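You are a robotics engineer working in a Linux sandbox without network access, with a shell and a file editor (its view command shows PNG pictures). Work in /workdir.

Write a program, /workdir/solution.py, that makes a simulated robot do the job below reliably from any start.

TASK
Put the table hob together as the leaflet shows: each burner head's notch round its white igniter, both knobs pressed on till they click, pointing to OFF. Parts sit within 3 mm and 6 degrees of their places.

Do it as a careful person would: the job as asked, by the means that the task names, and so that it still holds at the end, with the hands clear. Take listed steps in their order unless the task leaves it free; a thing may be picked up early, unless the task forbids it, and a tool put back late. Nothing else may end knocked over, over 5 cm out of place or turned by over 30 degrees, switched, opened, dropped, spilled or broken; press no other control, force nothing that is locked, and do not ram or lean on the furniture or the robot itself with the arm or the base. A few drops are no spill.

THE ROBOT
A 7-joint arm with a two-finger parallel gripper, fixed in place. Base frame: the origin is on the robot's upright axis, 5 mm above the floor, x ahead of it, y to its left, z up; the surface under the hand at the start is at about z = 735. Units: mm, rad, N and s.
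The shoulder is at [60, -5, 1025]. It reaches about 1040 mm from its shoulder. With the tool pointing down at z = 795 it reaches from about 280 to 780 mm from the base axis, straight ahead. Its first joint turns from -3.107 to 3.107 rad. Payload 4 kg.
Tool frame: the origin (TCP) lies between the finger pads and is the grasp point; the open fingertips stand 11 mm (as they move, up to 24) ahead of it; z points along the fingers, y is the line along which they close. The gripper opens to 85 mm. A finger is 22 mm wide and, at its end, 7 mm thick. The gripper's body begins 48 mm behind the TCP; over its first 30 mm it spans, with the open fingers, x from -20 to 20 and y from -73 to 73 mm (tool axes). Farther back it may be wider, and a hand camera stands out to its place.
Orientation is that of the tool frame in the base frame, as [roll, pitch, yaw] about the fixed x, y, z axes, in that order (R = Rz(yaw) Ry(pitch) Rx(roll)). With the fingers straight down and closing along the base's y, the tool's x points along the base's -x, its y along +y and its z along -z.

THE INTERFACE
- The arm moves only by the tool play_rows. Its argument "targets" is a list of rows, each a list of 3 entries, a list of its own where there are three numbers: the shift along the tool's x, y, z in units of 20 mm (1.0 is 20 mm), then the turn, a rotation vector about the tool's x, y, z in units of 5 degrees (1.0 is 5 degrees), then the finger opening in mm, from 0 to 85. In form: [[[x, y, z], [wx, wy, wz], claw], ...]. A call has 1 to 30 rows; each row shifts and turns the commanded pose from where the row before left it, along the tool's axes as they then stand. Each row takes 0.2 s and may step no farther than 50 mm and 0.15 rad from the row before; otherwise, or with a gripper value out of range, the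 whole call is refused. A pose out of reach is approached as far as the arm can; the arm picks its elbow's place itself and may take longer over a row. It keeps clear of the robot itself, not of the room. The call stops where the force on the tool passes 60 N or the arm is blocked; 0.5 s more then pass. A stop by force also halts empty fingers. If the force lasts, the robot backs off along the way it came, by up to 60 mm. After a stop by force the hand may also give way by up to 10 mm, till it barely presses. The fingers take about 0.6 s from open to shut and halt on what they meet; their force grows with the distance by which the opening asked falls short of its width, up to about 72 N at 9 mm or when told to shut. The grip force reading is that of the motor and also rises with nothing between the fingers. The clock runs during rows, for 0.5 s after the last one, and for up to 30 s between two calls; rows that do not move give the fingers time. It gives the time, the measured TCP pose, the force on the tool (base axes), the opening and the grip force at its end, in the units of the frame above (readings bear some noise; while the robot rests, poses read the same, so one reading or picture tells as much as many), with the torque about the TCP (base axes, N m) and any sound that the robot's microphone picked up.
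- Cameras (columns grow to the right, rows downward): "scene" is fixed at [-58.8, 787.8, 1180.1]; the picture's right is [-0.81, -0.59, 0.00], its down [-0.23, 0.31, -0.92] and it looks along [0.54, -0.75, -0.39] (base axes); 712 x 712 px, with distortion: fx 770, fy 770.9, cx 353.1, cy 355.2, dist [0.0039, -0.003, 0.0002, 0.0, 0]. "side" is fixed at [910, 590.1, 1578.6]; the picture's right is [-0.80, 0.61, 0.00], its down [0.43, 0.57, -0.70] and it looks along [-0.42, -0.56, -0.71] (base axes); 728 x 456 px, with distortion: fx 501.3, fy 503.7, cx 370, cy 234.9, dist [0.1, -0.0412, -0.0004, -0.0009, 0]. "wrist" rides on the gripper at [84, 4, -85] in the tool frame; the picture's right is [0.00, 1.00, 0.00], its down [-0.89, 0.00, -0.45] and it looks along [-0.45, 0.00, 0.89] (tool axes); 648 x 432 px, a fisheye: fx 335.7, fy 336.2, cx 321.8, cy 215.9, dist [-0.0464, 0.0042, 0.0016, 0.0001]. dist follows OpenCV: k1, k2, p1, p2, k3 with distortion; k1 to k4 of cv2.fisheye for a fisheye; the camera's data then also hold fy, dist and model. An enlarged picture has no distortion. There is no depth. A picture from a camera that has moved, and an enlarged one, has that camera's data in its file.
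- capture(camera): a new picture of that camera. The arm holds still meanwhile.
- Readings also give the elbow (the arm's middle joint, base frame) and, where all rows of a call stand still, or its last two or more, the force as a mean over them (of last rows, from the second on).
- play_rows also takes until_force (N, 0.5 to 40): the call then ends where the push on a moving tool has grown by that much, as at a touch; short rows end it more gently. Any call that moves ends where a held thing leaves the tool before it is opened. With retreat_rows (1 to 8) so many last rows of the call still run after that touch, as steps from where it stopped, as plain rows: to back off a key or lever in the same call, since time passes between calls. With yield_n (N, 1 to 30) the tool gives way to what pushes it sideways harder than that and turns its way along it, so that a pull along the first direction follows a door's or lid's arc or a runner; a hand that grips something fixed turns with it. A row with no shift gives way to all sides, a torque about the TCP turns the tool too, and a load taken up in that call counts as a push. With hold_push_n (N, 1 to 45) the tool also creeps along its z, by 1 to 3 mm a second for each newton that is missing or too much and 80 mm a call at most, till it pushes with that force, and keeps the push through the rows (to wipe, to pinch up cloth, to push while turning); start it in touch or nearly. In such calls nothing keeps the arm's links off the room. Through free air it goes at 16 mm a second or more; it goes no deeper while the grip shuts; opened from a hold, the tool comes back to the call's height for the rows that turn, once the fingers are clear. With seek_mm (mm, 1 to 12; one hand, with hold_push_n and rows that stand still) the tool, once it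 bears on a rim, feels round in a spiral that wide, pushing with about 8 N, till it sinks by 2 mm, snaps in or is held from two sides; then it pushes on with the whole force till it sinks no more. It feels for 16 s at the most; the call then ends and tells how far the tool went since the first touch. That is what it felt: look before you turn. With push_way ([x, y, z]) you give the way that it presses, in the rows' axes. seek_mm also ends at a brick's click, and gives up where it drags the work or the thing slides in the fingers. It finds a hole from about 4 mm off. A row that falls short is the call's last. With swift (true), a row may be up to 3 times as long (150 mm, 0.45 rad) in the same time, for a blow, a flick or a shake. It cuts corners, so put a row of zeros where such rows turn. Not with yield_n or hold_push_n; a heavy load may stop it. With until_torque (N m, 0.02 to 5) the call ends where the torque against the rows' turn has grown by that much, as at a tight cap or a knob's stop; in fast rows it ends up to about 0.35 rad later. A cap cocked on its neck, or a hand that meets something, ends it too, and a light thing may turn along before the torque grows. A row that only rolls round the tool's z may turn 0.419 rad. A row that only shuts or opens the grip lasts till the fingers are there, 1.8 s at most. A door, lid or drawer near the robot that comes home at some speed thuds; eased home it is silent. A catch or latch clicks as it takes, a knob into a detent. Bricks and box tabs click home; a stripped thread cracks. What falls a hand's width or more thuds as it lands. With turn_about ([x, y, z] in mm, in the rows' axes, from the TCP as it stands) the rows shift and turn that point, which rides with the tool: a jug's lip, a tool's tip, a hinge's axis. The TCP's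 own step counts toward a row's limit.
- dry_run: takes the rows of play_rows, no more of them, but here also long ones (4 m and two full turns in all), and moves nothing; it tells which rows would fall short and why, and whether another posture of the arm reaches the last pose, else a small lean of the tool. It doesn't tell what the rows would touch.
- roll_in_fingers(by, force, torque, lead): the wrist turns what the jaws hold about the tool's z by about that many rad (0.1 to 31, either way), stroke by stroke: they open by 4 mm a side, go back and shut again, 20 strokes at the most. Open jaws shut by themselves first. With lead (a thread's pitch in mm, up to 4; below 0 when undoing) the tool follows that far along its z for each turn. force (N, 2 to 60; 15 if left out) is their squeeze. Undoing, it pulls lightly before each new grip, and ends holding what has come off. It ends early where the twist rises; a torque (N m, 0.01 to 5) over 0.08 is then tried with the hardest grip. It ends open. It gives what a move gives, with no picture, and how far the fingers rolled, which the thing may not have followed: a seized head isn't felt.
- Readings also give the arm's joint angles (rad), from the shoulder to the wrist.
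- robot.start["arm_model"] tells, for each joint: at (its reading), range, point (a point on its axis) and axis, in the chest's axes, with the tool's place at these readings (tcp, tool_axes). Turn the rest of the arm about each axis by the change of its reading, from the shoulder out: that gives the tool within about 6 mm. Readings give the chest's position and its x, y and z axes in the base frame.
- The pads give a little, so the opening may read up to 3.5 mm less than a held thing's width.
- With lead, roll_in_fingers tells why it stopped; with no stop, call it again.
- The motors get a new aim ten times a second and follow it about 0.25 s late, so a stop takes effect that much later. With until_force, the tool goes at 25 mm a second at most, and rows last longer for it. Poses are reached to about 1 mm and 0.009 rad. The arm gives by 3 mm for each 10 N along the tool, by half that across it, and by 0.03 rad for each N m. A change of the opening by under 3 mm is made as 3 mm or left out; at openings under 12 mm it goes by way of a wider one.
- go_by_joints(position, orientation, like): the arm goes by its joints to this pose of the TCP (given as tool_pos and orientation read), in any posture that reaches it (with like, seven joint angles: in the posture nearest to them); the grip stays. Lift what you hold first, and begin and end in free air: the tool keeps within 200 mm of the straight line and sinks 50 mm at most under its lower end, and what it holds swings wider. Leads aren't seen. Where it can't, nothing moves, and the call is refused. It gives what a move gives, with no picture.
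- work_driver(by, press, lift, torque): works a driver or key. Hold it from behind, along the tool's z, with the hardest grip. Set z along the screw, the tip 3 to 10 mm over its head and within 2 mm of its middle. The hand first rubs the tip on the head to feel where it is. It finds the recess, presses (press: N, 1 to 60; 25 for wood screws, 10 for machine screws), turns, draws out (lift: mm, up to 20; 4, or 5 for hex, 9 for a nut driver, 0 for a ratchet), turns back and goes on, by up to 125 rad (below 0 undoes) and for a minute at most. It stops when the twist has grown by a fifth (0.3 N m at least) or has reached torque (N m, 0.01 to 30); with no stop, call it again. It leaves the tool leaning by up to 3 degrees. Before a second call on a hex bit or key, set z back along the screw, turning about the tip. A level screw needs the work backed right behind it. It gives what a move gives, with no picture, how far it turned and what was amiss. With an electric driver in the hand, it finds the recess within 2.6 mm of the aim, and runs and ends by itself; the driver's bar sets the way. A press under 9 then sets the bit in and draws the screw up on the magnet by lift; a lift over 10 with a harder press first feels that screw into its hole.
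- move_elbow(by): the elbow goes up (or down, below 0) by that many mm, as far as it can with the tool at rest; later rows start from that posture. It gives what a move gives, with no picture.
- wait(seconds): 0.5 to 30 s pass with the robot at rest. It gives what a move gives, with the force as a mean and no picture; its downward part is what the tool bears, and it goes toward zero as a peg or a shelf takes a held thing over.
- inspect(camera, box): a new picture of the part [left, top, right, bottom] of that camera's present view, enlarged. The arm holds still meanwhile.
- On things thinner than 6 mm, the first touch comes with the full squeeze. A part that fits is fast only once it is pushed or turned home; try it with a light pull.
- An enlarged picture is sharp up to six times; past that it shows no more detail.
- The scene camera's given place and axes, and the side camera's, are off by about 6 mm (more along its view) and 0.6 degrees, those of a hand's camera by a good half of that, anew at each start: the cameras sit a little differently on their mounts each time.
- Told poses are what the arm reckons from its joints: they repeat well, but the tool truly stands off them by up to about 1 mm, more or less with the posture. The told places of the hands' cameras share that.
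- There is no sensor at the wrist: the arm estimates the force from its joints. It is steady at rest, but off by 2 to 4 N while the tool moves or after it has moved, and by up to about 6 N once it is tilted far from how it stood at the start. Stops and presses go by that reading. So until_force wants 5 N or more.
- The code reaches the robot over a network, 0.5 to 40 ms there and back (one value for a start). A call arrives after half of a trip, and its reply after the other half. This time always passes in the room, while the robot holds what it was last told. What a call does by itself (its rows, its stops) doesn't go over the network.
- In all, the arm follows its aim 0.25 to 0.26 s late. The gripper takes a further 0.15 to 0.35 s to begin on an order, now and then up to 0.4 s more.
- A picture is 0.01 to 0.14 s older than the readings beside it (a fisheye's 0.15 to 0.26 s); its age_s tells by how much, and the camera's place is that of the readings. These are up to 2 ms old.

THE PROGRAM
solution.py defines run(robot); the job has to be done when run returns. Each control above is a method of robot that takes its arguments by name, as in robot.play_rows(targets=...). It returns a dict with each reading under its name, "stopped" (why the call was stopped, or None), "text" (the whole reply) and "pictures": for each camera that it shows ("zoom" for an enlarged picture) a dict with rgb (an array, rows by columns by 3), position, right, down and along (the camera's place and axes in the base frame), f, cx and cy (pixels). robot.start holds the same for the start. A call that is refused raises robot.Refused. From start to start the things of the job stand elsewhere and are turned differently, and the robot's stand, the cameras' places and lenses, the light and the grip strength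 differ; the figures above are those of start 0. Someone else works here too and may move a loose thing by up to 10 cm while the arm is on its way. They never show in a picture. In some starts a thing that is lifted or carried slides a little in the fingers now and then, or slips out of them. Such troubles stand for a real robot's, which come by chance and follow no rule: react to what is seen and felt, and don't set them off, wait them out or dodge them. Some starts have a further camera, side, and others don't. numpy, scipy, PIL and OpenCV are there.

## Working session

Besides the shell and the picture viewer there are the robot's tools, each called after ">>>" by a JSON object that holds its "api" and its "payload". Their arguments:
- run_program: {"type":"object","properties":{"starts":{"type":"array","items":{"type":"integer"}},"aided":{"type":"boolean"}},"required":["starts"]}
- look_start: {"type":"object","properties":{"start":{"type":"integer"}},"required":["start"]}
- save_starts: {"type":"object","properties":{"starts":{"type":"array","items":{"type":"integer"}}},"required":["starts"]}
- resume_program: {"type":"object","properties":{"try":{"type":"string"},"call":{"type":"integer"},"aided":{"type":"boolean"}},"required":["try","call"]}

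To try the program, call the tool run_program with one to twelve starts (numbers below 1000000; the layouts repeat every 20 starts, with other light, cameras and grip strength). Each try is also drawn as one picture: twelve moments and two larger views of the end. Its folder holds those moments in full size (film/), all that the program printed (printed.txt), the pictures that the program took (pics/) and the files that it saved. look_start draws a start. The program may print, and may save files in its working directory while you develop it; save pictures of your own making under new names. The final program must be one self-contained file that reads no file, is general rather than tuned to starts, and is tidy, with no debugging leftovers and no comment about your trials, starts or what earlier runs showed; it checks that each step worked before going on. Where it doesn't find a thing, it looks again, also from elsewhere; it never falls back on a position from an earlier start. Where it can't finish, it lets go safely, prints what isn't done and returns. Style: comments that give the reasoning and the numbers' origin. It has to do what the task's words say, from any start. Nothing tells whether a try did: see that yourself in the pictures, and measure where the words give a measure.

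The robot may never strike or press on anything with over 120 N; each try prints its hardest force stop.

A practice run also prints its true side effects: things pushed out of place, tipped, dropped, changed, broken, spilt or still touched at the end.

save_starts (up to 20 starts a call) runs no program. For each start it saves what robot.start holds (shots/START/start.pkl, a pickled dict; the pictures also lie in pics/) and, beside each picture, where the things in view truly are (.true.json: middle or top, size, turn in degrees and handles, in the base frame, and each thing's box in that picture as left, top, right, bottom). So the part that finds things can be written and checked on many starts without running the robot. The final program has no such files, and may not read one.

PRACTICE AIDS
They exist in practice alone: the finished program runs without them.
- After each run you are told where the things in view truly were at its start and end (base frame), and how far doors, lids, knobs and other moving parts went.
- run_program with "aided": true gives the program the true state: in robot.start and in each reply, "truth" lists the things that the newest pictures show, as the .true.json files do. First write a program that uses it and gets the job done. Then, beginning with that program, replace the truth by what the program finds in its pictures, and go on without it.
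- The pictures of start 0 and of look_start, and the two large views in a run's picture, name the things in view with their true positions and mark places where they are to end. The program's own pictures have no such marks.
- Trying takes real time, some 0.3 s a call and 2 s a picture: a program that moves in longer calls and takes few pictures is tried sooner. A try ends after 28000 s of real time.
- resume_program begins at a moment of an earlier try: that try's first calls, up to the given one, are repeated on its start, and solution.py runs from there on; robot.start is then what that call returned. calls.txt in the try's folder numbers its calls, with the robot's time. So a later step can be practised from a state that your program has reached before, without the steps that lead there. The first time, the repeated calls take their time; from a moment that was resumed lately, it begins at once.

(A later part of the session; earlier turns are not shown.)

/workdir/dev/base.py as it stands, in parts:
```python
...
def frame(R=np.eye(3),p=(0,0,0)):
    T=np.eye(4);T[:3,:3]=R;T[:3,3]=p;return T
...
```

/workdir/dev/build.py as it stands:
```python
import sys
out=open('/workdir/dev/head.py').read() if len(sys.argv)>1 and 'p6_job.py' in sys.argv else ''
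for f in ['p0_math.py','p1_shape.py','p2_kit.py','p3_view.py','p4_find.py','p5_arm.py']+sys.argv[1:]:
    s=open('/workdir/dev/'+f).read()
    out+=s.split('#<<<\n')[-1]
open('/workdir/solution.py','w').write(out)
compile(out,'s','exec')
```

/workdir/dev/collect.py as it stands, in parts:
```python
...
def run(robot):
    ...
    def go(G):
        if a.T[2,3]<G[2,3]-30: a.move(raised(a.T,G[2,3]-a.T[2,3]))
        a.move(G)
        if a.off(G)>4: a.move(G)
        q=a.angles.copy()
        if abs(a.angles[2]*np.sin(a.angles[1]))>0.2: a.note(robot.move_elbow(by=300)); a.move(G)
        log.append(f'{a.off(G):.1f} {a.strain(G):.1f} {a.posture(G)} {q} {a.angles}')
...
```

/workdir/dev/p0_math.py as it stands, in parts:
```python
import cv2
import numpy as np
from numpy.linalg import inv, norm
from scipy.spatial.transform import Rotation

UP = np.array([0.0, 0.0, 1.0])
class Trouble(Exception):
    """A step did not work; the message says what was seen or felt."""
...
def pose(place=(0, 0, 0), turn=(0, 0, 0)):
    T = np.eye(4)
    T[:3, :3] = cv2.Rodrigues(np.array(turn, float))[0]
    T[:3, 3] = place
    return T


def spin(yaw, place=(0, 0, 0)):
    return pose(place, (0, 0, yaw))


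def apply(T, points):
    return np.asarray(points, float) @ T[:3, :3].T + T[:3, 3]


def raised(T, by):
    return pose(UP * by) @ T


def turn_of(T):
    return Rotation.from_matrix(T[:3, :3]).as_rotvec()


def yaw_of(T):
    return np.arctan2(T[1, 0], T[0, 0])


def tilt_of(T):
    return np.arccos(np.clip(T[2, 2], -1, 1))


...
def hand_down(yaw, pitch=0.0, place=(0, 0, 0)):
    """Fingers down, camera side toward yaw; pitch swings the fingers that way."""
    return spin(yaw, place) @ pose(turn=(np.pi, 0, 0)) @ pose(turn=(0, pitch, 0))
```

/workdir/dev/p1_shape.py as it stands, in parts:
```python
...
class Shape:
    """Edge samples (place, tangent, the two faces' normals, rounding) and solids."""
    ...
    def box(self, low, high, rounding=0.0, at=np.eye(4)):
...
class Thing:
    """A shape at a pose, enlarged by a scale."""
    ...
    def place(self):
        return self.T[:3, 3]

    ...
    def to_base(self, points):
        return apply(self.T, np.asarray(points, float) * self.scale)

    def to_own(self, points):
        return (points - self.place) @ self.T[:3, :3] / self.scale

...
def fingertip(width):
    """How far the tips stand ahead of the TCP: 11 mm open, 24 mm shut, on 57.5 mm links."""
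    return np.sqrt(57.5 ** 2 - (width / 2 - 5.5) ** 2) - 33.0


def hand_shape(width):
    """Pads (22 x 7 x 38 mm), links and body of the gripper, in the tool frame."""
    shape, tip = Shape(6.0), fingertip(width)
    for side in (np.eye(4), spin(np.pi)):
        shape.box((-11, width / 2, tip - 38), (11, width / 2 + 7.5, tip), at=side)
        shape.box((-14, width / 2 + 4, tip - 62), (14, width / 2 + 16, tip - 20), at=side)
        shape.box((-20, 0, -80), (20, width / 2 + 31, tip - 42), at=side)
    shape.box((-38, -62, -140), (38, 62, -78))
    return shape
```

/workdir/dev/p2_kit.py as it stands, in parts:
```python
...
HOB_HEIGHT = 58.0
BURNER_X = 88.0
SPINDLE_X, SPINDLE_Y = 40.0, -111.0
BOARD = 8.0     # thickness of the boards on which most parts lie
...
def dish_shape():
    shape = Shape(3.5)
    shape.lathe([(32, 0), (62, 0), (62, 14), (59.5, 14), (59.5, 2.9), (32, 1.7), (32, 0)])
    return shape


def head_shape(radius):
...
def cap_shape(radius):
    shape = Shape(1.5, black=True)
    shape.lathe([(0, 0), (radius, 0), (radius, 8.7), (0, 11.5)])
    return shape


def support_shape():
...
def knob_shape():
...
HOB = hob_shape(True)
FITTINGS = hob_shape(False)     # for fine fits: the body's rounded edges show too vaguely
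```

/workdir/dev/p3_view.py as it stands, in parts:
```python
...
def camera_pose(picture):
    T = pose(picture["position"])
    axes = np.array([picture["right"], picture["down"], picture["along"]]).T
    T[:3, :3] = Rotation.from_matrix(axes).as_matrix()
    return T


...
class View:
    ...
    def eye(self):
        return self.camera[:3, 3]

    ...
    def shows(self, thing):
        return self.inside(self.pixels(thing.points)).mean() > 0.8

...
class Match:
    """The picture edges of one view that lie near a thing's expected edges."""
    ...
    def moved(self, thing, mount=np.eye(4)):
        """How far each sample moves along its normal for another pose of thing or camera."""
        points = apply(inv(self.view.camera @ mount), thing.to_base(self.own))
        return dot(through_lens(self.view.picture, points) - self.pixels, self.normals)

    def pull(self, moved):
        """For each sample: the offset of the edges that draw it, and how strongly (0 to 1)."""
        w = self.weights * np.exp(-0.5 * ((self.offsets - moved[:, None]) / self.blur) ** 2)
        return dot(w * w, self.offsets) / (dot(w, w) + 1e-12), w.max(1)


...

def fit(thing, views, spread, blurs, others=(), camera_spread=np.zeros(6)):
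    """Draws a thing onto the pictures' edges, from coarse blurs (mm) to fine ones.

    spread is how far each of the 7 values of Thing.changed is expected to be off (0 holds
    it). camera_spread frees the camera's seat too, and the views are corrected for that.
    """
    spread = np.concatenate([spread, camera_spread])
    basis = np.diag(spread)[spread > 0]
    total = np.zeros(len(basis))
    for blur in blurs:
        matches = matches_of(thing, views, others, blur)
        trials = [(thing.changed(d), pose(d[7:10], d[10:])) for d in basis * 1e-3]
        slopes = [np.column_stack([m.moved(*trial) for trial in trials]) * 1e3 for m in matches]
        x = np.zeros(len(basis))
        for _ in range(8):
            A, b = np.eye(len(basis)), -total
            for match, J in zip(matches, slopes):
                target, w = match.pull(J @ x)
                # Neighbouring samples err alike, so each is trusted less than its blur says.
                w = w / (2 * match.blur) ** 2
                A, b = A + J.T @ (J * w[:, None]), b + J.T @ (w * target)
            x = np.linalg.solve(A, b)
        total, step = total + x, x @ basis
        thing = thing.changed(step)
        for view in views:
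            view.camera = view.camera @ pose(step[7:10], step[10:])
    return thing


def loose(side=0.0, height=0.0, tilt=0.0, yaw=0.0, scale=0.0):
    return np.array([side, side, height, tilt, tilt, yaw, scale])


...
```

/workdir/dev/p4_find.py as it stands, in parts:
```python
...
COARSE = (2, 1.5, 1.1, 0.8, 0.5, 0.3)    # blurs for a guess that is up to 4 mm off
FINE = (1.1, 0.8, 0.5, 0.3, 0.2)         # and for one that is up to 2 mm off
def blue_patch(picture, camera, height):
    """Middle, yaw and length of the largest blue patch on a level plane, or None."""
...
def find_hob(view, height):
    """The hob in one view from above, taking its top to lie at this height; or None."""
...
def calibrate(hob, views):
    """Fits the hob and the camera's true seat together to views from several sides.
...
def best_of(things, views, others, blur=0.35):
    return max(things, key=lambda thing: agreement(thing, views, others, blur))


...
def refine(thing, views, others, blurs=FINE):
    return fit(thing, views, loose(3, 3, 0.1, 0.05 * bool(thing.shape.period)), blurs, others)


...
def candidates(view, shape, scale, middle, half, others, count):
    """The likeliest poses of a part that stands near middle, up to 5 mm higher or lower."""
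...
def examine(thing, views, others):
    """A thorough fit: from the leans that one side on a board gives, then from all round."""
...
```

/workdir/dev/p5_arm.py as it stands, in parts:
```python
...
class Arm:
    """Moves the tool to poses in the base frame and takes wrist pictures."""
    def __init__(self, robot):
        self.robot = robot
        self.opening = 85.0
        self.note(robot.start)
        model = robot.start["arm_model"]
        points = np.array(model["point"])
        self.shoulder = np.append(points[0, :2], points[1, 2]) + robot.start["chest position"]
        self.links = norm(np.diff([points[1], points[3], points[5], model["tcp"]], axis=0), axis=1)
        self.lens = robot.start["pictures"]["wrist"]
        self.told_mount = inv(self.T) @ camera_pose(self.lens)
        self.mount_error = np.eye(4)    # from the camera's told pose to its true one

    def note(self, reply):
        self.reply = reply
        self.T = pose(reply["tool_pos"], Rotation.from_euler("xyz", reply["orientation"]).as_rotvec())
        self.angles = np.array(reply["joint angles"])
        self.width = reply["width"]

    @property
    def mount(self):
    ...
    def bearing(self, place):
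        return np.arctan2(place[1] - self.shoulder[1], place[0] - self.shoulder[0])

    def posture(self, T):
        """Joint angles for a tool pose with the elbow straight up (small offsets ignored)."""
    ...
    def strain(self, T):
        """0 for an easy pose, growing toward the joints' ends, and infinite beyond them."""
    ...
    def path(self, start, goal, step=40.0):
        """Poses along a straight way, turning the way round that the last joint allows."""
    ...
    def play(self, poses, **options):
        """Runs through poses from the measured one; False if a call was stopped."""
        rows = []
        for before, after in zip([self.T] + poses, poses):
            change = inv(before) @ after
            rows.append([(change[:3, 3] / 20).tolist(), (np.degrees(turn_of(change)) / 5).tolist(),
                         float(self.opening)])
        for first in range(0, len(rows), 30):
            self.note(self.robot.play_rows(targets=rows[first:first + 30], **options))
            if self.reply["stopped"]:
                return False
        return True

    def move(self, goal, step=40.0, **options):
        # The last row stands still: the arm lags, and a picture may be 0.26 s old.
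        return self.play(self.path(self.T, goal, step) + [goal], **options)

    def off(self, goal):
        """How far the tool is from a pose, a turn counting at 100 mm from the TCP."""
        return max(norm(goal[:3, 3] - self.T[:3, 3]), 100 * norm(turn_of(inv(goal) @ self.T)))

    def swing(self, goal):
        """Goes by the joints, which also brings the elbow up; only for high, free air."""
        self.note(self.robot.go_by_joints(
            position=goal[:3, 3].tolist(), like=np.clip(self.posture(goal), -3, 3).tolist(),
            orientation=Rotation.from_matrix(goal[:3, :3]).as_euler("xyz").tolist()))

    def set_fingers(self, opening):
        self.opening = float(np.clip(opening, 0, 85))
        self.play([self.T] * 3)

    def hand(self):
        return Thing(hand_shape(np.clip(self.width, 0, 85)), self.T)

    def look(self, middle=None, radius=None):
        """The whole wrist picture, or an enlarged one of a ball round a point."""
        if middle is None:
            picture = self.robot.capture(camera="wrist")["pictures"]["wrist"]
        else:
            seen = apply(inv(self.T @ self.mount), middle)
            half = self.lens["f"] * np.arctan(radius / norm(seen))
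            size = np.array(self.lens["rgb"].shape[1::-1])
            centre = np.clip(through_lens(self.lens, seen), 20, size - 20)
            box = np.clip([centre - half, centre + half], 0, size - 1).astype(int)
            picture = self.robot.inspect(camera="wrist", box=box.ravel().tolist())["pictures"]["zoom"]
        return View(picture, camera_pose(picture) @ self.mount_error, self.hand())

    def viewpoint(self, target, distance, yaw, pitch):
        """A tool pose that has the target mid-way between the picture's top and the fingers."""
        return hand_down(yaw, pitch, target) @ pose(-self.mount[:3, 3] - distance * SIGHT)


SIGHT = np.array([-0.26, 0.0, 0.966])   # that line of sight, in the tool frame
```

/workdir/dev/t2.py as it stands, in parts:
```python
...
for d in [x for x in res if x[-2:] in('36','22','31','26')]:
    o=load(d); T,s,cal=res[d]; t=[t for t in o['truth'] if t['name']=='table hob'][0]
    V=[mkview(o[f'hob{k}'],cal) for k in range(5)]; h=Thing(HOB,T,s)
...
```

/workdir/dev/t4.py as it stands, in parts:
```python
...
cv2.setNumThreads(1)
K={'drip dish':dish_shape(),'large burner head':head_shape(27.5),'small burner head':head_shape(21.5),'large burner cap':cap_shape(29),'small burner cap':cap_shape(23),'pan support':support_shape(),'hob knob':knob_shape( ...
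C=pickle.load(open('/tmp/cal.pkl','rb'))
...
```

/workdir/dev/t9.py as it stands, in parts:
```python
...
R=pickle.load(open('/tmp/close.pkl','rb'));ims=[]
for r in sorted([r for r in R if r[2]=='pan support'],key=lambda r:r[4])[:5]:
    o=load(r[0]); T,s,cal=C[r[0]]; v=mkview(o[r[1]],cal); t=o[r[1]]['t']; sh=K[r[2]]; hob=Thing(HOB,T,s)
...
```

```bash
cd /workdir/dev; python3 - <<'E'
s=open('p3_view.py').read()
s=s.replace('''def fit(thing, views, spread, blurs, others=(), camera_spread=np.zeros(6)):
    """Draws a thing onto the pictures' edges, from coarse blurs (mm) to fine ones.

    spread is how far each of the 7 values of Thing.changed is expected to be off (0 holds
    it). camera_spread frees the camera's seat too, and the views are corrected for that.
    """
    spread = np.concatenate([spread, camera_spread])
    basis = np.diag(spread)[spread > 0]
''','''def fit(thing, views, freedoms, blurs, others=(), camera_spread=np.zeros(6)):
    """Draws a thing onto the pictures' edges, from coarse blurs (mm) to fine ones.

    Each row of freedoms is a way in which it may be off (see Thing.changed), as long as is
    likely. camera_spread frees the camera's seat too, and the views are corrected for that.
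    """
    basis = block_diag(freedoms, np.diag(camera_spread))
    basis = basis[basis.any(axis=1)]
''')
s=s.replace("return np.array([side, side, height, tilt, tilt, yaw, scale])","return np.diag([side, side, height, tilt, tilt, yaw, scale])")
open('p3_view.py','w').write(s)
s=open('p0_math.py').read()
s=s.replace("import cv2\n","from collections import namedtuple\nfrom functools import lru_cache\n\nimport cv2\n").replace("from scipy.spatial.transform","from scipy.linalg import block_diag\nfrom scipy.spatial import ConvexHull\nfrom scipy.spatial.transform")
open('p0_math.py','w').write(s)
s=open('p1_shape.py').read()
s=s.replace("def hand_shape(width):","@lru_cache(maxsize=None)\ndef hand_shape(width):")
open('p1_shape.py','w').write(s)
s=open('p2_kit.py').read()
s+='''DISH, SUPPORT, KNOB = dish_shape(), support_shape(), knob_shape()
LARGE_HEAD, SMALL_HEAD = head_shape(27.5), head_shape(21.5)
LARGE_CAP, SMALL_CAP = cap_shape(29.0), cap_shape(23.0)

# entry: how far over its seat a part first meets its guide.
# guide: the seat of the part that centres it, if the hob itself doesn't.
Seat = namedtuple("Seat", "name shape place entry guide")


def leaflet_steps():
    """The seats in the leaflet's order: dishes, heads, caps, pan supports, knobs."""
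    sides = []
    for side, way, size, head, cap in (("left", -1, "large", LARGE_HEAD, LARGE_CAP),
                                       ("right", 1, "small", SMALL_HEAD, SMALL_CAP)):
        x = way * BURNER_X
        dish = Seat(f"{side} drip dish", DISH, (x, 0, 0), 23, None)
        head = Seat(f"{size} burner head", head, (x, 0, 8), 15, None)
        sides.append([dish, head, Seat(f"{size} burner cap", cap, (x, 0, 27.5), 6.5, head),
                      Seat(f"{side} pan support", SUPPORT, (x, 0, 0), 14, dish),
                      Seat(f"{side} knob", KNOB, (way * SPINDLE_X, SPINDLE_Y, 3), 13, None)])
    return [seat for pair in zip(*sides) for seat in pair]


SEATS = leaflet_steps()

# tips: where the fingertips' middle goes; yaw: the hand's camera side; cost: against its use.
Grip = namedtuple("Grip", "tips yaw width cost")


def grips_of(shape):
    """The ways to take a part, in its own frame."""
    quarter = np.pi / 2
    all_round = np.arange(24) * np.pi / 12
    if shape is DISH:       # wider than the hand opens, so by its wall
        return [Grip(apply(spin(yaw), (60.7, 0, 6)), yaw + side, 3.5, 0)
                for yaw in all_round for side in (-quarter, quarter)]
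    if shape is SUPPORT:    # by an arm's inner end, near the centre of weight and over the cap
        return [Grip(apply(spin(yaw), (37, 0, 42)), yaw + side, 7.4, cost)
                for yaw in all_round[3::6] for side, cost in ((np.pi, 0), (0, 1))]
    if shape is KNOB:       # best by its ridge: that squares it, and the tips bear on its body
        return ([Grip(UP * 15, yaw, 12, 0) for yaw in (-quarter, quarter)]
                + [Grip(UP * 6, yaw, 34, 3) for yaw in all_round])
    if shape in (LARGE_CAP, SMALL_CAP):
        return [Grip(UP * 1.5, yaw, 2 * shape.radius, 0) for yaw in all_round]
    # A head: no finger may cover the notch, and the camera should see it.
    return [Grip(UP * 4, yaw, 2 * shape.radius, 0.5 - 0.5 * np.sin(yaw))
            for yaw in all_round if abs(np.sin(yaw)) > 0.7]
'''
open('p2_kit.py','w').write(s)

s=open('p5_arm.py').read()
s=s.replace("""        self.mount_error = np.eye(4)    # from the camera's told pose to its true one
""","""        self.mount_error = np.eye(4)    # from the camera's told pose to its true one
        self.wrist = Shape(12.0)        # what stands out behind the gripper, as the scene shows it
        self.wrist.box((-22, -22, -45), (22, 22, 2), at=self.told_mount)
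        self.wrist.box((-46, -46, -260), (95, 46, -150))
""")
s=s.replace("""        self.width = reply["width"]
""","""        self.width = reply["width"]
        self.at_rest = False
""")
i=s.index('    def move('); j=s.index('    def off(')
s=s[:i]+'''    def move(self, goal, step=40.0, **options):
        return self.play(self.path(self.T, goal, step), **options)

    def rest(self):
        # The arm settles for about a second, and a picture may be 0.26 s old.
        if not self.at_rest:
            self.note(self.robot.wait(seconds=0.9))
            self.at_rest = True

    def go(self, goal, step=40.0, within=None, **options):
        """A move through free air; with within, corrected till the tool is that near."""
        for _ in range(4 if within else 1):
            if self.off(goal) < (within or 1.5):
                break
            if not self.move(goal, step, **options):
                raise Trouble(f"the arm was stopped: {self.reply['stopped']}")
            if within:
                self.rest()

'''+s[j:]
s=s.replace('''    def look(self, middle=None, radius=None):
        """The whole wrist picture, or an enlarged one of a ball round a point."""
''','''    def bulk(self, T, width):
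        """Points all over the hand, the camera and the wrist for a tool pose."""
        return apply(T, np.vstack([hand_shape(width).edges[::2, :3], self.wrist.edges[:, :3]]))

    def look(self, middle=None, radius=None):
        """The whole wrist picture, or an enlarged one of a ball round a point."""
        self.rest()
''')
open('p5_arm.py','w').write(s)
E
cat > head.py <<'E'
"""Puts the table hob together in the leaflet's order.

The wrist camera finds the hob and is calibrated on it. Every part is then found by fitting
its edges, picked up, measured again in the hand against its seat, lowered by feel and
looked at once more; a part that was moved, slipped or sits badly is fetched again.
"""
E
cat > p6_job.py <<'E'
from p5_arm import *
#<<<


# ---------------------------------------------------------------------------
# The table: what lies where
# ---------------------------------------------------------------------------

SURE = 0.5      # a part shows 0.55 to 0.9 of its edges, a chance likeness under 0.45
SEEN = 0.35     # enough where a part is expected to the millimetre


class Table:
    """The hob, the loose parts and the fitted ones, as they were last seen."""

    def __init__(self, hob):
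        self.hob = hob
        self.loose = []
        self.fitted = {}    # by seat
        # No wall can stand within the hull of the robot and of the things that were seen.
        self.open_ground = np.vstack([hob.points[:, :2], (0, 150), (0, -150)])

    @property
    def top(self):
        return self.hob.place[2] - HOB_HEIGHT * self.hob.scale

    def others(self, *but):
        return [thing for thing in (self.hob, *self.loose, *self.fitted.values()) if thing not in but]

    def add(self, thing):
        self.loose.append(thing)
        self.open_ground = np.vstack([self.open_ground, thing.points[::5, :2]])

    def missing(self, shape):
        return (sum(seat.shape is shape for seat in SEATS)
                - sum(thing.shape is shape for thing in self.others()))

    def seat_pose(self, seat):
        T = self.hob.T @ pose(np.array(seat.place) * self.hob.scale)
        if seat.guide:
            T[:2, 3] = self.fitted[seat.guide].middle[:2]
        return T

    def is_free(self, thing):
        """Whether a part can lie there: not in the table, and not in or round another."""
        for other in self.others():
            if (other.distance(thing.points + 3 * UP) == 0).mean() > 0.03:
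                return False
            if other is not self.hob and norm((other.middle - thing.middle)[:2]) < 20:
                return False
        return thing.place[2] > self.top - 8

    def scan(self, areas):
        """Looks for the missing parts in (view, middle, half size) areas."""
        # In this order, each kind is known before another one could be mistaken for it.
        for shape in (SUPPORT, DISH, LARGE_CAP, SMALL_CAP, KNOB, LARGE_HEAD, SMALL_HEAD):
            if not self.missing(shape):
                continue
            others = self.others()
            found = [(agreement(thing, [view], others), thing, view) for view, middle, half in areas
                     for thing in candidates(view, shape, self.hob.scale, middle, half, others, 4)]
            for share, thing, view in sorted(found, key=lambda entry: -entry[0]):
                if share > 0.3 and self.missing(shape) and self.is_free(thing):
                    if share < SURE:
                        thing = examine(thing, [view], others)
                    if agreement(thing, [view], others) > SURE and self.is_free(thing):
                        self.add(thing)

    def clearance(self, points, *but):
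        return min(thing.distance(points).min() for thing in self.others(*but))

    def trespass(self, points):
        """A cost for reaching toward a wall, or toward the leaflet behind the hob."""
        sides = ConvexHull(self.open_ground).equations
        outside = (points[:, :2] @ sides[:, :2].T + sides[:, 2]).max()
        # The leaflet is about as long as the hob, may stand off to a side, and leans back.
        x, y, z = self.hob.to_own(points).T
        behind = np.minimum(330 - np.abs(x), y - 120 - 0.5 * (z + HOB_HEIGHT)).max()
        return max(outside, 0) / 15 + max(behind, 0) / 15


# ---------------------------------------------------------------------------
# The job
# ---------------------------------------------------------------------------

GAP = 7.0       # room between each open pad and a part

# hold: the tool's pose in the part's frame; turn: the part's turn on its seat.
Plan = namedtuple("Plan", "hold width turn")


def locate_hob(arm):
    """Finds the hob, and calibrates the wrist camera on it."""
    height = 735 + HOB_HEIGHT   # the table is told to lie at about z = 735
    patches = [blue_patch(picture, camera_pose(picture), height)
               for picture in arm.robot.start["pictures"].values()]
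    spots = [patch[0] for patch in patches if patch]
    spots += [apply(spin(bearing), (480, 0, height)) for bearing in (0, 0.6, -0.6)]
    for spot in spots:
        above = arm.viewpoint(spot, 400, arm.bearing(spot), 0.2)
        if arm.strain(above) > 10:
            continue
        arm.swing(above)
        view = arm.look()
        hob = find_hob(view, height)
        if hob is None or agreement(hob, [view]) < SEEN:
            continue
        middle = hob.to_base((0, -40, 0))
        views = []
        # Near and far, left and right: that tells the camera's seat and the hob's size apart.
        for distance, yaw, pitch in ((400, 0, 0.2), (200, 0, 0.25), (260, 1.7, -0.3),
                                     (220, 0, -0.2), (260, -1.7, -0.3)):
            arm.go(arm.viewpoint(middle, distance, arm.bearing(middle) + yaw, pitch))
            views.append(arm.look(middle, 0.55 * distance))
            views += [arm.look(hob.to_base((x, 0, 10)), 65) for x in (-BURNER_X, BURNER_X)]
        hob = calibrate(hob, views)
        if min(agreement(hob, views[first:first + 3]) for first in range(0, len(views), 3)) > SEEN:
            arm.mount_error = inv(camera_pose(views[0].picture)) @ views[0].camera
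            return hob
    raise Trouble("the hob was not found")


class Job:
    def __init__(self, arm):
        self.arm = arm
        self.table = Table(locate_hob(arm))
        self.scale = self.table.hob.scale

    # --- moving about ---

    def travel(self, goal, height=None, within=None):
        """Goes at or over a height of the TCP, turning only over the table's open middle."""
        arm, hob = self.arm, self.table.hob
        # Fitted pan supports stand 115 mm high, and the fingertips up to 24 mm under the TCP.
        height = height or self.table.top + 175
        way = [raised(T, max(height - T[2, 3], 0)) for T in (arm.T, goal)]
        if arm.off(goal) > 150 or norm(turn_of(inv(arm.T) @ goal)) > 0.6:
            inward = [T.copy() for T in way]
            for T in inward:
                own = np.clip(hob.to_own(T[:3, 3]), (-300, -300, 0), (300, 40, 0))
                T[:2, 3] = hob.to_base(own)[:2]
            way[1:1] = inward
        for T in way:
            arm.go(T)
        arm.go(goal, 20, within)

    def look_from_above(self, target, distance, radius, lean=(0, 0)):
        """An enlarged picture from an easy pose, its line of sight leaning as asked."""
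        arm = self.arm
        poses = [arm.viewpoint(target, distance, arm.bearing(target) + yaw, pitch)
                 for yaw in np.arange(-1.8, 1.9, 0.6) for pitch in np.arange(-0.3, 0.9, 0.1)]
        self.travel(min(poses, key=lambda T: arm.strain(T) + self.table.trespass(arm.bulk(T, 85))
                        + 20 * norm((T[:3, :3] @ SIGHT)[:2] - lean) ** 2))
        return arm.look(target, radius)

    # --- finding the parts ---

    def area(self, place, distance, half):
        middle = np.append(place[:2], self.table.top + BOARD / 2)
        return self.look_from_above(middle, distance, half), middle, half

    def survey(self):
        """Looks beside the hob, and if parts are still missing, again from other places."""
        table = self.table
        for spots in (((360, -110), (360, 60)), ((250, -170), (470, -30), (250, 150))):
            if any(table.missing(seat.shape) for seat in SEATS):
                table.scan([self.area(apply(table.hob.T, (side * x, y, 0)), 400, 230)
                            for side in (1, -1) for x, y in spots])

    def locate(self, seat):
        """The nearest loose part for a seat, freshly fitted, and the view that shows it."""
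        table = self.table
        for _ in range(4):
            if not any(thing.shape is seat.shape for thing in table.loose):
                self.survey()
            parts = [thing for thing in table.loose if thing.shape is seat.shape]
            if not parts:
                break
            part = min(parts, key=lambda thing: norm(thing.place - table.seat_pose(seat)[:3, 3]))
            # It, or a neighbour, may have been moved by up to 100 mm.
            area = self.area(part.place, 280, 115 + part.radius)
            for thing in [thing for thing in table.loose if area[0].shows(thing)]:
                others = table.others(thing)
                if agreement(refine(thing, area[:1], others, COARSE), area[:1], others) < SEEN:
                    table.loose.remove(thing)
            table.scan([area])
            if part in table.loose:
                table.loose.remove(part)
                view = self.arm.look(part.middle, part.radius + 22)
                part = examine(part, [view], table.others())
                if agreement(part, [view], table.others()) > SURE:
                    table.add(part)
                    return part, view
        raise Trouble("the part was not found")

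    # --- picking ---

    def crowding(self, T, width, part):
        """A cost for how near the open hand comes to anything but the part."""
        points = self.arm.bulk(T, min(width + 2 * GAP, 85))
        room = self.table.clearance(points, part)
        sunk = self.table.top + 0.5 - points[:, 2].min()
        return (max(12 - room, 0) / 3) ** 2 + 100 * (room < 1.5) + 5 * max(sunk, 0) + self.table.trespass(points)

    def plan(self, part, seat):
        """The hold that is easiest and roomiest both where the part lies and at its seat."""
        arm, seat_pose = self.arm, self.table.seat_pose(seat)
        options = []
        for grip in grips_of(part.shape):
            width = grip.width * self.scale
            # Leaning about the closing line adds reach; a pad's corner then dips, so rise by that.
            for pitch in np.arange(-3, 7) * 0.1:
                tips = grip.tips * self.scale + UP * 11 * abs(np.sin(pitch))
                hold = hand_down(grip.yaw, pitch, tips) @ pose(-UP * fingertip(width))
                cost = (grip.cost + (pitch / 0.2) ** 2 + arm.strain(part.T @ hold)
                        + arm.strain(raised(part.T @ hold, 110)))
                if cost < np.inf:
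                    options += [(cost + arm.strain(seat_pose @ spin(turn) @ hold), Plan(hold, width, turn))
                                for turn in np.arange(0, 6.2, part.shape.period or np.pi / 4)]
        best, lowest = None, np.inf
        for cost, plan in sorted(options, key=lambda option: option[0]):
            if cost >= lowest:
                break
            for T in (part.T, seat_pose @ spin(plan.turn)):
                if cost < lowest:
                    cost += self.crowding(T @ plan.hold, plan.width, part)
            if cost < lowest:
                best, lowest = plan, cost
        if lowest > 100:
            raise Trouble("the hand can't get at the part")
        return best

    def pick(self, seat):
        """Grips a part for the seat; returns it, where it lay, and the plan."""
        arm, table = self.arm, self.table
        part, top_view = self.locate(seat)
        plan = self.plan(part, seat)
        arm.set_fingers(plan.width + 2 * GAP)
        over = part.shape.height * self.scale + 15 + fingertip(plan.width) - plan.hold[2, 3]
        self.travel(raised(part.T @ plan.hold, over))
        # A last, slanting look: it gives height and lean, and shows if the part was moved.
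        table.loose.remove(part)
        views = [top_view, arm.look(part.middle, part.radius + 15)]
        part = examine(part, views, table.others())
        if min(agreement(part, [view], table.others()) for view in views) < SEEN:
            raise Trouble("the part is no longer where it was")
        goal = part.T @ plan.hold
        arm.go(raised(goal, over - 8), 10, 0.6)
        arm.go(goal, 3, 0.6, until_force=10)
        arm.set_fingers(plan.width - 9)     # 9 mm short gives the full squeeze
        arm.rest()
        if not -3.6 < arm.width - plan.width < 2:
            raise Trouble(f"the grip is {arm.width:.1f} mm wide, not {plan.width:.1f}")
        return part, plan

    # --- placing ---

    def in_hand(self, shape, plan):
        """Measures how the part sits in the fingers; returns the corrected plan and the view."""
        arm, others = self.arm, self.table.others()
        arm.rest()
        part = Thing(shape, arm.T @ inv(plan.hold), self.scale)
        view = arm.look(part.middle - 10 * UP, part.radius + 25)
        # Between flat pads it can slide along them and swing about the closing line, little else.
        x, y, z = plan.hold[:3, :3].T
        tips = apply(plan.hold, UP * (fingertip(plan.width) - 5))
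        freedoms = [(*shift, 0, 0, 0, 0) for shift in (2 * x, 0.5 * y, 2 * z)]
        freedoms += [(*np.cross(tips, turn), *turn, 0) for turn in (0.015 * x, 0.05 * y, 0.015 * z)]
        part = best_of([fit(part, [view], freedoms, blurs, others) for blurs in (FINE, (4, 3) + COARSE)],
                       [view], others)
        if agreement(part, [view], others) < SEEN:
            raise Trouble("the part is not in the hand")
        return plan._replace(hold=inv(part.T) @ arm.T), view

    def carry(self, part, plan, seat):
        """Brings the part over its seat, no higher than the things on the way demand."""
        arm, table = self.arm, self.table
        arm.go(raised(arm.T, 25), 6)
        plan, _ = self.in_hand(part.shape, plan)
        goal = raised(table.seat_pose(seat) @ spin(plan.turn), seat.entry * self.scale + 8) @ plan.hold
        highest = max(thing.points[:, 2].max() for thing in table.others())
        self.travel(goal, highest + 15 + plan.hold[2, 3])
        plan, view = self.in_hand(part.shape, plan)
        return plan

    def set_down(self, plan, seat):
        arm = self.arm
        goal = self.table.seat_pose(seat) @ spin(plan.turn) @ plan.hold
        arm.go(raised(goal, seat.entry * self.scale + 3), 5, 0.3)
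        arm.move(raised(goal, -1), 2, until_force=10)
        arm.rest()
        if seat.shape is KNOB:
            arm.play([arm.T] * 15, hold_push_n=42)
            arm.rest()
        arm.set_fingers(plan.width + 2 * GAP)
        arm.go(raised(arm.T, 50), 10)

    def check(self, seat):
        table = self.table
        part = Thing(seat.shape, table.seat_pose(seat), self.scale)
        view = self.arm.look(part.middle, part.radius + 22)
        table.fitted[seat] = refine(part, [view], table.others(), COARSE)

    def fit_part(self, seat):
        part, plan = self.pick(seat)
        plan = self.carry(part, plan, seat)
        self.set_down(plan, seat)
        self.check(seat)

    def run(self):
        self.survey()
        for seat in SEATS:
            try:
                self.fit_part(seat)
            except Trouble as trouble:
                print(f"{seat.name}: {trouble}")
                self.arm.set_fingers(self.arm.opening + 25)
                self.arm.move(raised(self.arm.T, 60))
                self.check(seat)


def run(robot):
    Job(Arm(robot)).run()
E
cat > log.py <<'E'
#<<<


# ===== development logging (not part of the final program) =====
import time, traceback, pickle
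np.set_printoptions(suppress=True, precision=1, linewidth=220)
_run = run; _F = None; _S = dict(truth=[], n=0, ims=[], views=[])
def L(*a): print(*a, file=_F, flush=True)
_NAMES = {DISH: 'drip dish', SUPPORT: 'pan support', KNOB: 'hob knob', LARGE_HEAD: 'large burner head', SMALL_HEAD: 'small burner head', LARGE_CAP: 'large burner cap', SMALL_CAP: 'small burner cap', HOB: 'table hob', FITTINGS: 'table hob'}
def _d(A, B): return np.r_[(inv(B) @ A)[:3, 3], np.degrees(turn_of(inv(B) @ A))]
def _vs(th):
    ts = [t for t in _S['truth'] if t['name'] == _NAMES[th.shape]]
    o = f'{_NAMES[th.shape]} {th.middle} y{np.degrees(yaw_of(th.T)):.0f} t{np.degrees(tilt_of(th.T)):.1f}'
    if ts:
        t = min(ts, key=lambda t: norm(th.middle - t['centre'])); o += f" | err {th.middle - t['centre']} y{t['yaw']} t{t['tilt']}"
    return o
def _draw(v, th, others, txt):
    im = cv2.resize(v.picture['rgb'][:, :, ::-1], (480, 480), interpolation=cv2.INTER_AREA); k = 480 / np.array(v.tone.shape[1::-1])
    m = Match(v, th, others, 0.35)
    if len(m.own):
        for p, q in zip(m.pixels, m.pull(np.zeros(len(m.own)))[1]):
            cv2.circle(im, tuple(int(a) for a in np.round(((p + .5) * k - .5) * 8)), 7, (0, 255, 0) if q > .4 else (0, 0, 255), -1, cv2.LINE_AA, 3)
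    n = len(_S['ims']); _S['ims'].append(1); cv2.putText(im, f'{n} {txt}', (3, 15), 0, .5, (255, 0, 255), 1); cv2.imwrite(f'ov{n:03d}.jpg', im); return n
_agreement = agreement
def agreement(thing, views, others=(), blur=0.35):
    import sys
    a = _agreement(thing, views, others, blur); f = sys._getframe(1)
    while f.f_code.co_name[0] == '<' and f.f_code.co_name != '<lambda>': f = f.f_back
    who = f.f_code.co_name
    if who not in ('<lambda>', 'scan'):
        quiet = who in ('locate', 'refresh') and a > .45 and views[0].picture['f'] < 750
        if not quiet: L(f'  see[{who}] ov{_draw(views[-1], thing, others, f"{who} {a:.2f}")} v{views[-1].n} a={a:.2f}', _vs(thing))
    return a
def _wrap(cls, name, post=None, pre=None):
    f = getattr(cls, name)
    def g(self, *a, **k):
        if pre: pre(self, *a, **k)
        r = f(self, *a, **k)
        if post: post(self, r, *a, **k)
        return r
    setattr(cls, name, g)
def _look(self, v, *a, **k):
    v.n = len(_S['views']); p = dict(v.picture, rgb=cv2.imencode('.jpg', v.picture['rgb'], [1, 97])[1], tool=self.T.copy(), width=self.width, cal=self.mount_error, truth=_S['truth']); _S['views'].append(p)
_wrap(Arm, 'look', _look)
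_wrap(Arm, 'go', lambda s, r, goal, step=40, within=None, **k: (within or s.off(goal) > 5) and L('    off', _d(s.T, goal), s.angles if s.off(goal) > 5 else ''))
_wrap(Table, 'add', lambda s, r, th: L('  add', _vs(th)))
_wrap(Job, 'fit_part', pre=lambda s, seat: L(f'== {seat.name} call {_S["n"]} t={time.time() - _S["t0"]:.0f}'))
def _plan(s, r, part, seat):
    A = part.T @ r.hold; B = s.table.seat_pose(seat) @ spin(r.turn) @ r.hold
    L(f'  plan w{r.width:.0f} pitch {np.degrees(np.pi - tilt_of(r.hold)):.0f} roll {s.arm.posture(A)[6]:.1f} {s.arm.posture(B)[6]:.1f} strain {s.arm.strain(A):.1f} {s.arm.strain(B):.1f} crowd {s.crowding(A, r.width, part):.1f} {s.crowding(B, r.width, part):.1f}')
_wrap(Job, 'plan', _plan)
_wrap(Job, 'in_hand', lambda s, r, shape, plan: L('  slid(part frame)', _d(plan.hold @ inv(r[0].hold), np.eye(4))))
def _chk(s, r, seat, *a, **k):
    if seat in s.table.fitted: L('  seated', seat.name, _d(s.table.fitted[seat].T, s.table.hob.T @ pose(np.array(seat.place) * s.scale)))
_wrap(Job, 'check', _chk)
def run(robot):
    global _F
    _F = open('log.txt', 'w'); _S['t0'] = time.time()
    def mk(nm, f):
        def g(**k):
            r = f(**k); _S['n'] += 1
            if nm in ('inspect', 'capture'): _S['truth'] = r.get('truth', [])
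            else:
                extra = {a: b for a, b in r.items() if a not in robot.start and a != 'truth'}
                opts = {a: b for a, b in k.items() if a != 'targets'}
                w = abs(r['width'] - _S.get('w', 85)) > .6; _S['w'] = r['width']
                if r['stopped'] or extra or w or (nm == 'play_rows' and opts) or norm(r['ft_force']) > 7:
                    L(f'    #{_S["n"]} {nm} {opts} z={r["tool_pos"][2]} F={r["ft_force"]} w={r["width"]} g={r["finger_force"]}', r['stopped'] or '', extra or '')
                if r['stopped'] or 'hold_push_n' in opts: L('      TEXT', [l for l in r['text'].split('\n') if l.split(':')[0] not in robot.start][:4].__repr__()[:500])
            return r
        return g
    for nm in ('inspect', 'capture', 'play_rows', 'wait', 'go_by_joints', 'move_elbow'): setattr(robot, nm, mk(nm, getattr(robot, nm)))
    import builtins
    globals()['print'] = lambda *a, **k: (builtins.print(*a, **k), k or builtins.print('!!', *a, file=_F))
    try: _run(robot)
    except Exception: print(traceback.format_exc())
    pickle.dump(_S['views'], open('v.pkl', 'wb')); L('end', time.time() - _S['t0'])
E
python3 build.py p6_job.py log.py
```

```text
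(no output)
```

>>> {"api": "run_program", "payload": {"starts": [0], "aided": true}}

```text
start 0: the program ran to its end; ended at 728 s after 489 calls; force stops 0; side effects: none; picture: runs/009_start0/film.png
truly, at the start (base frame, mm): table hob middle [451.0, -24.0, 773.0], turned -74.0 degrees; drip dish middle [341.0, 349.0, 751.0], turned 176.0 degrees; large burner head middle [529.0, 224.0, 756.0], turned -141.0 degrees; large burner cap middle [461.0, 237.0, 749.0], turned 108.0 degrees; pan support middle [536.0, 404.0, 770.0], turned -132.0 degrees; drip dish middle [388.0, -435.0, 751.0], turned 163.0 degrees; small burner head middle [733.0, -307.0, 747.0], turned -117.0 degrees; small burner cap middle [473.0, -300.0, 749.0], turned 91.0 degrees; pan support middle [563.0, -433.0, 770.0], turned 125.0 degrees; hob knob middle [321.0, 184.0, 755.0], turned 147.0 degrees; hob knob middle [367.0, -292.0, 755.0], turned 54.0 degrees; parts board middle [456.0, 302.0, 739.0], turned -86.0 degrees
truly, at the end (base frame, mm): table hob middle [451.0, -24.0, 773.0], turned -74.0 degrees; drip dish middle [341.0, 349.0, 751.0], turned 176.0 degrees; large burner head middle [446.0, 58.0, 808.0], turned -75.0 degrees; large burner cap middle [446.0, 58.0, 820.0], turned 78.0 degrees; pan support middle [536.0, 404.0, 770.0], turned -132.0 degrees; drip dish middle [489.0, -99.0, 796.0], turned -180.0 degrees; small burner head middle [490.0, -99.0, 808.0], turned -74.0 degrees; small burner cap middle [490.0, -98.0, 820.0], turned 106.0 degrees; pan support middle [489.0, -99.0, 815.0], turned -164.0 degrees; hob knob middle [359.0, -12.0, 803.0], turned -74.0 degrees; hob knob middle [379.0, -83.0, 803.0], turned -75.0 degrees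; parts board middle [492.0, -353.0, 739.0], turned -81.0 degrees; parts board middle [456.0, 302.0, 739.0], turned -86.0 degrees; table hob leaflet middle [806.0, -9.0, 865.0], turned -86.0 degrees
left drip dish: the part is not in the hand
left pan support: the grip is 0.0 mm wide, not 6.9
```

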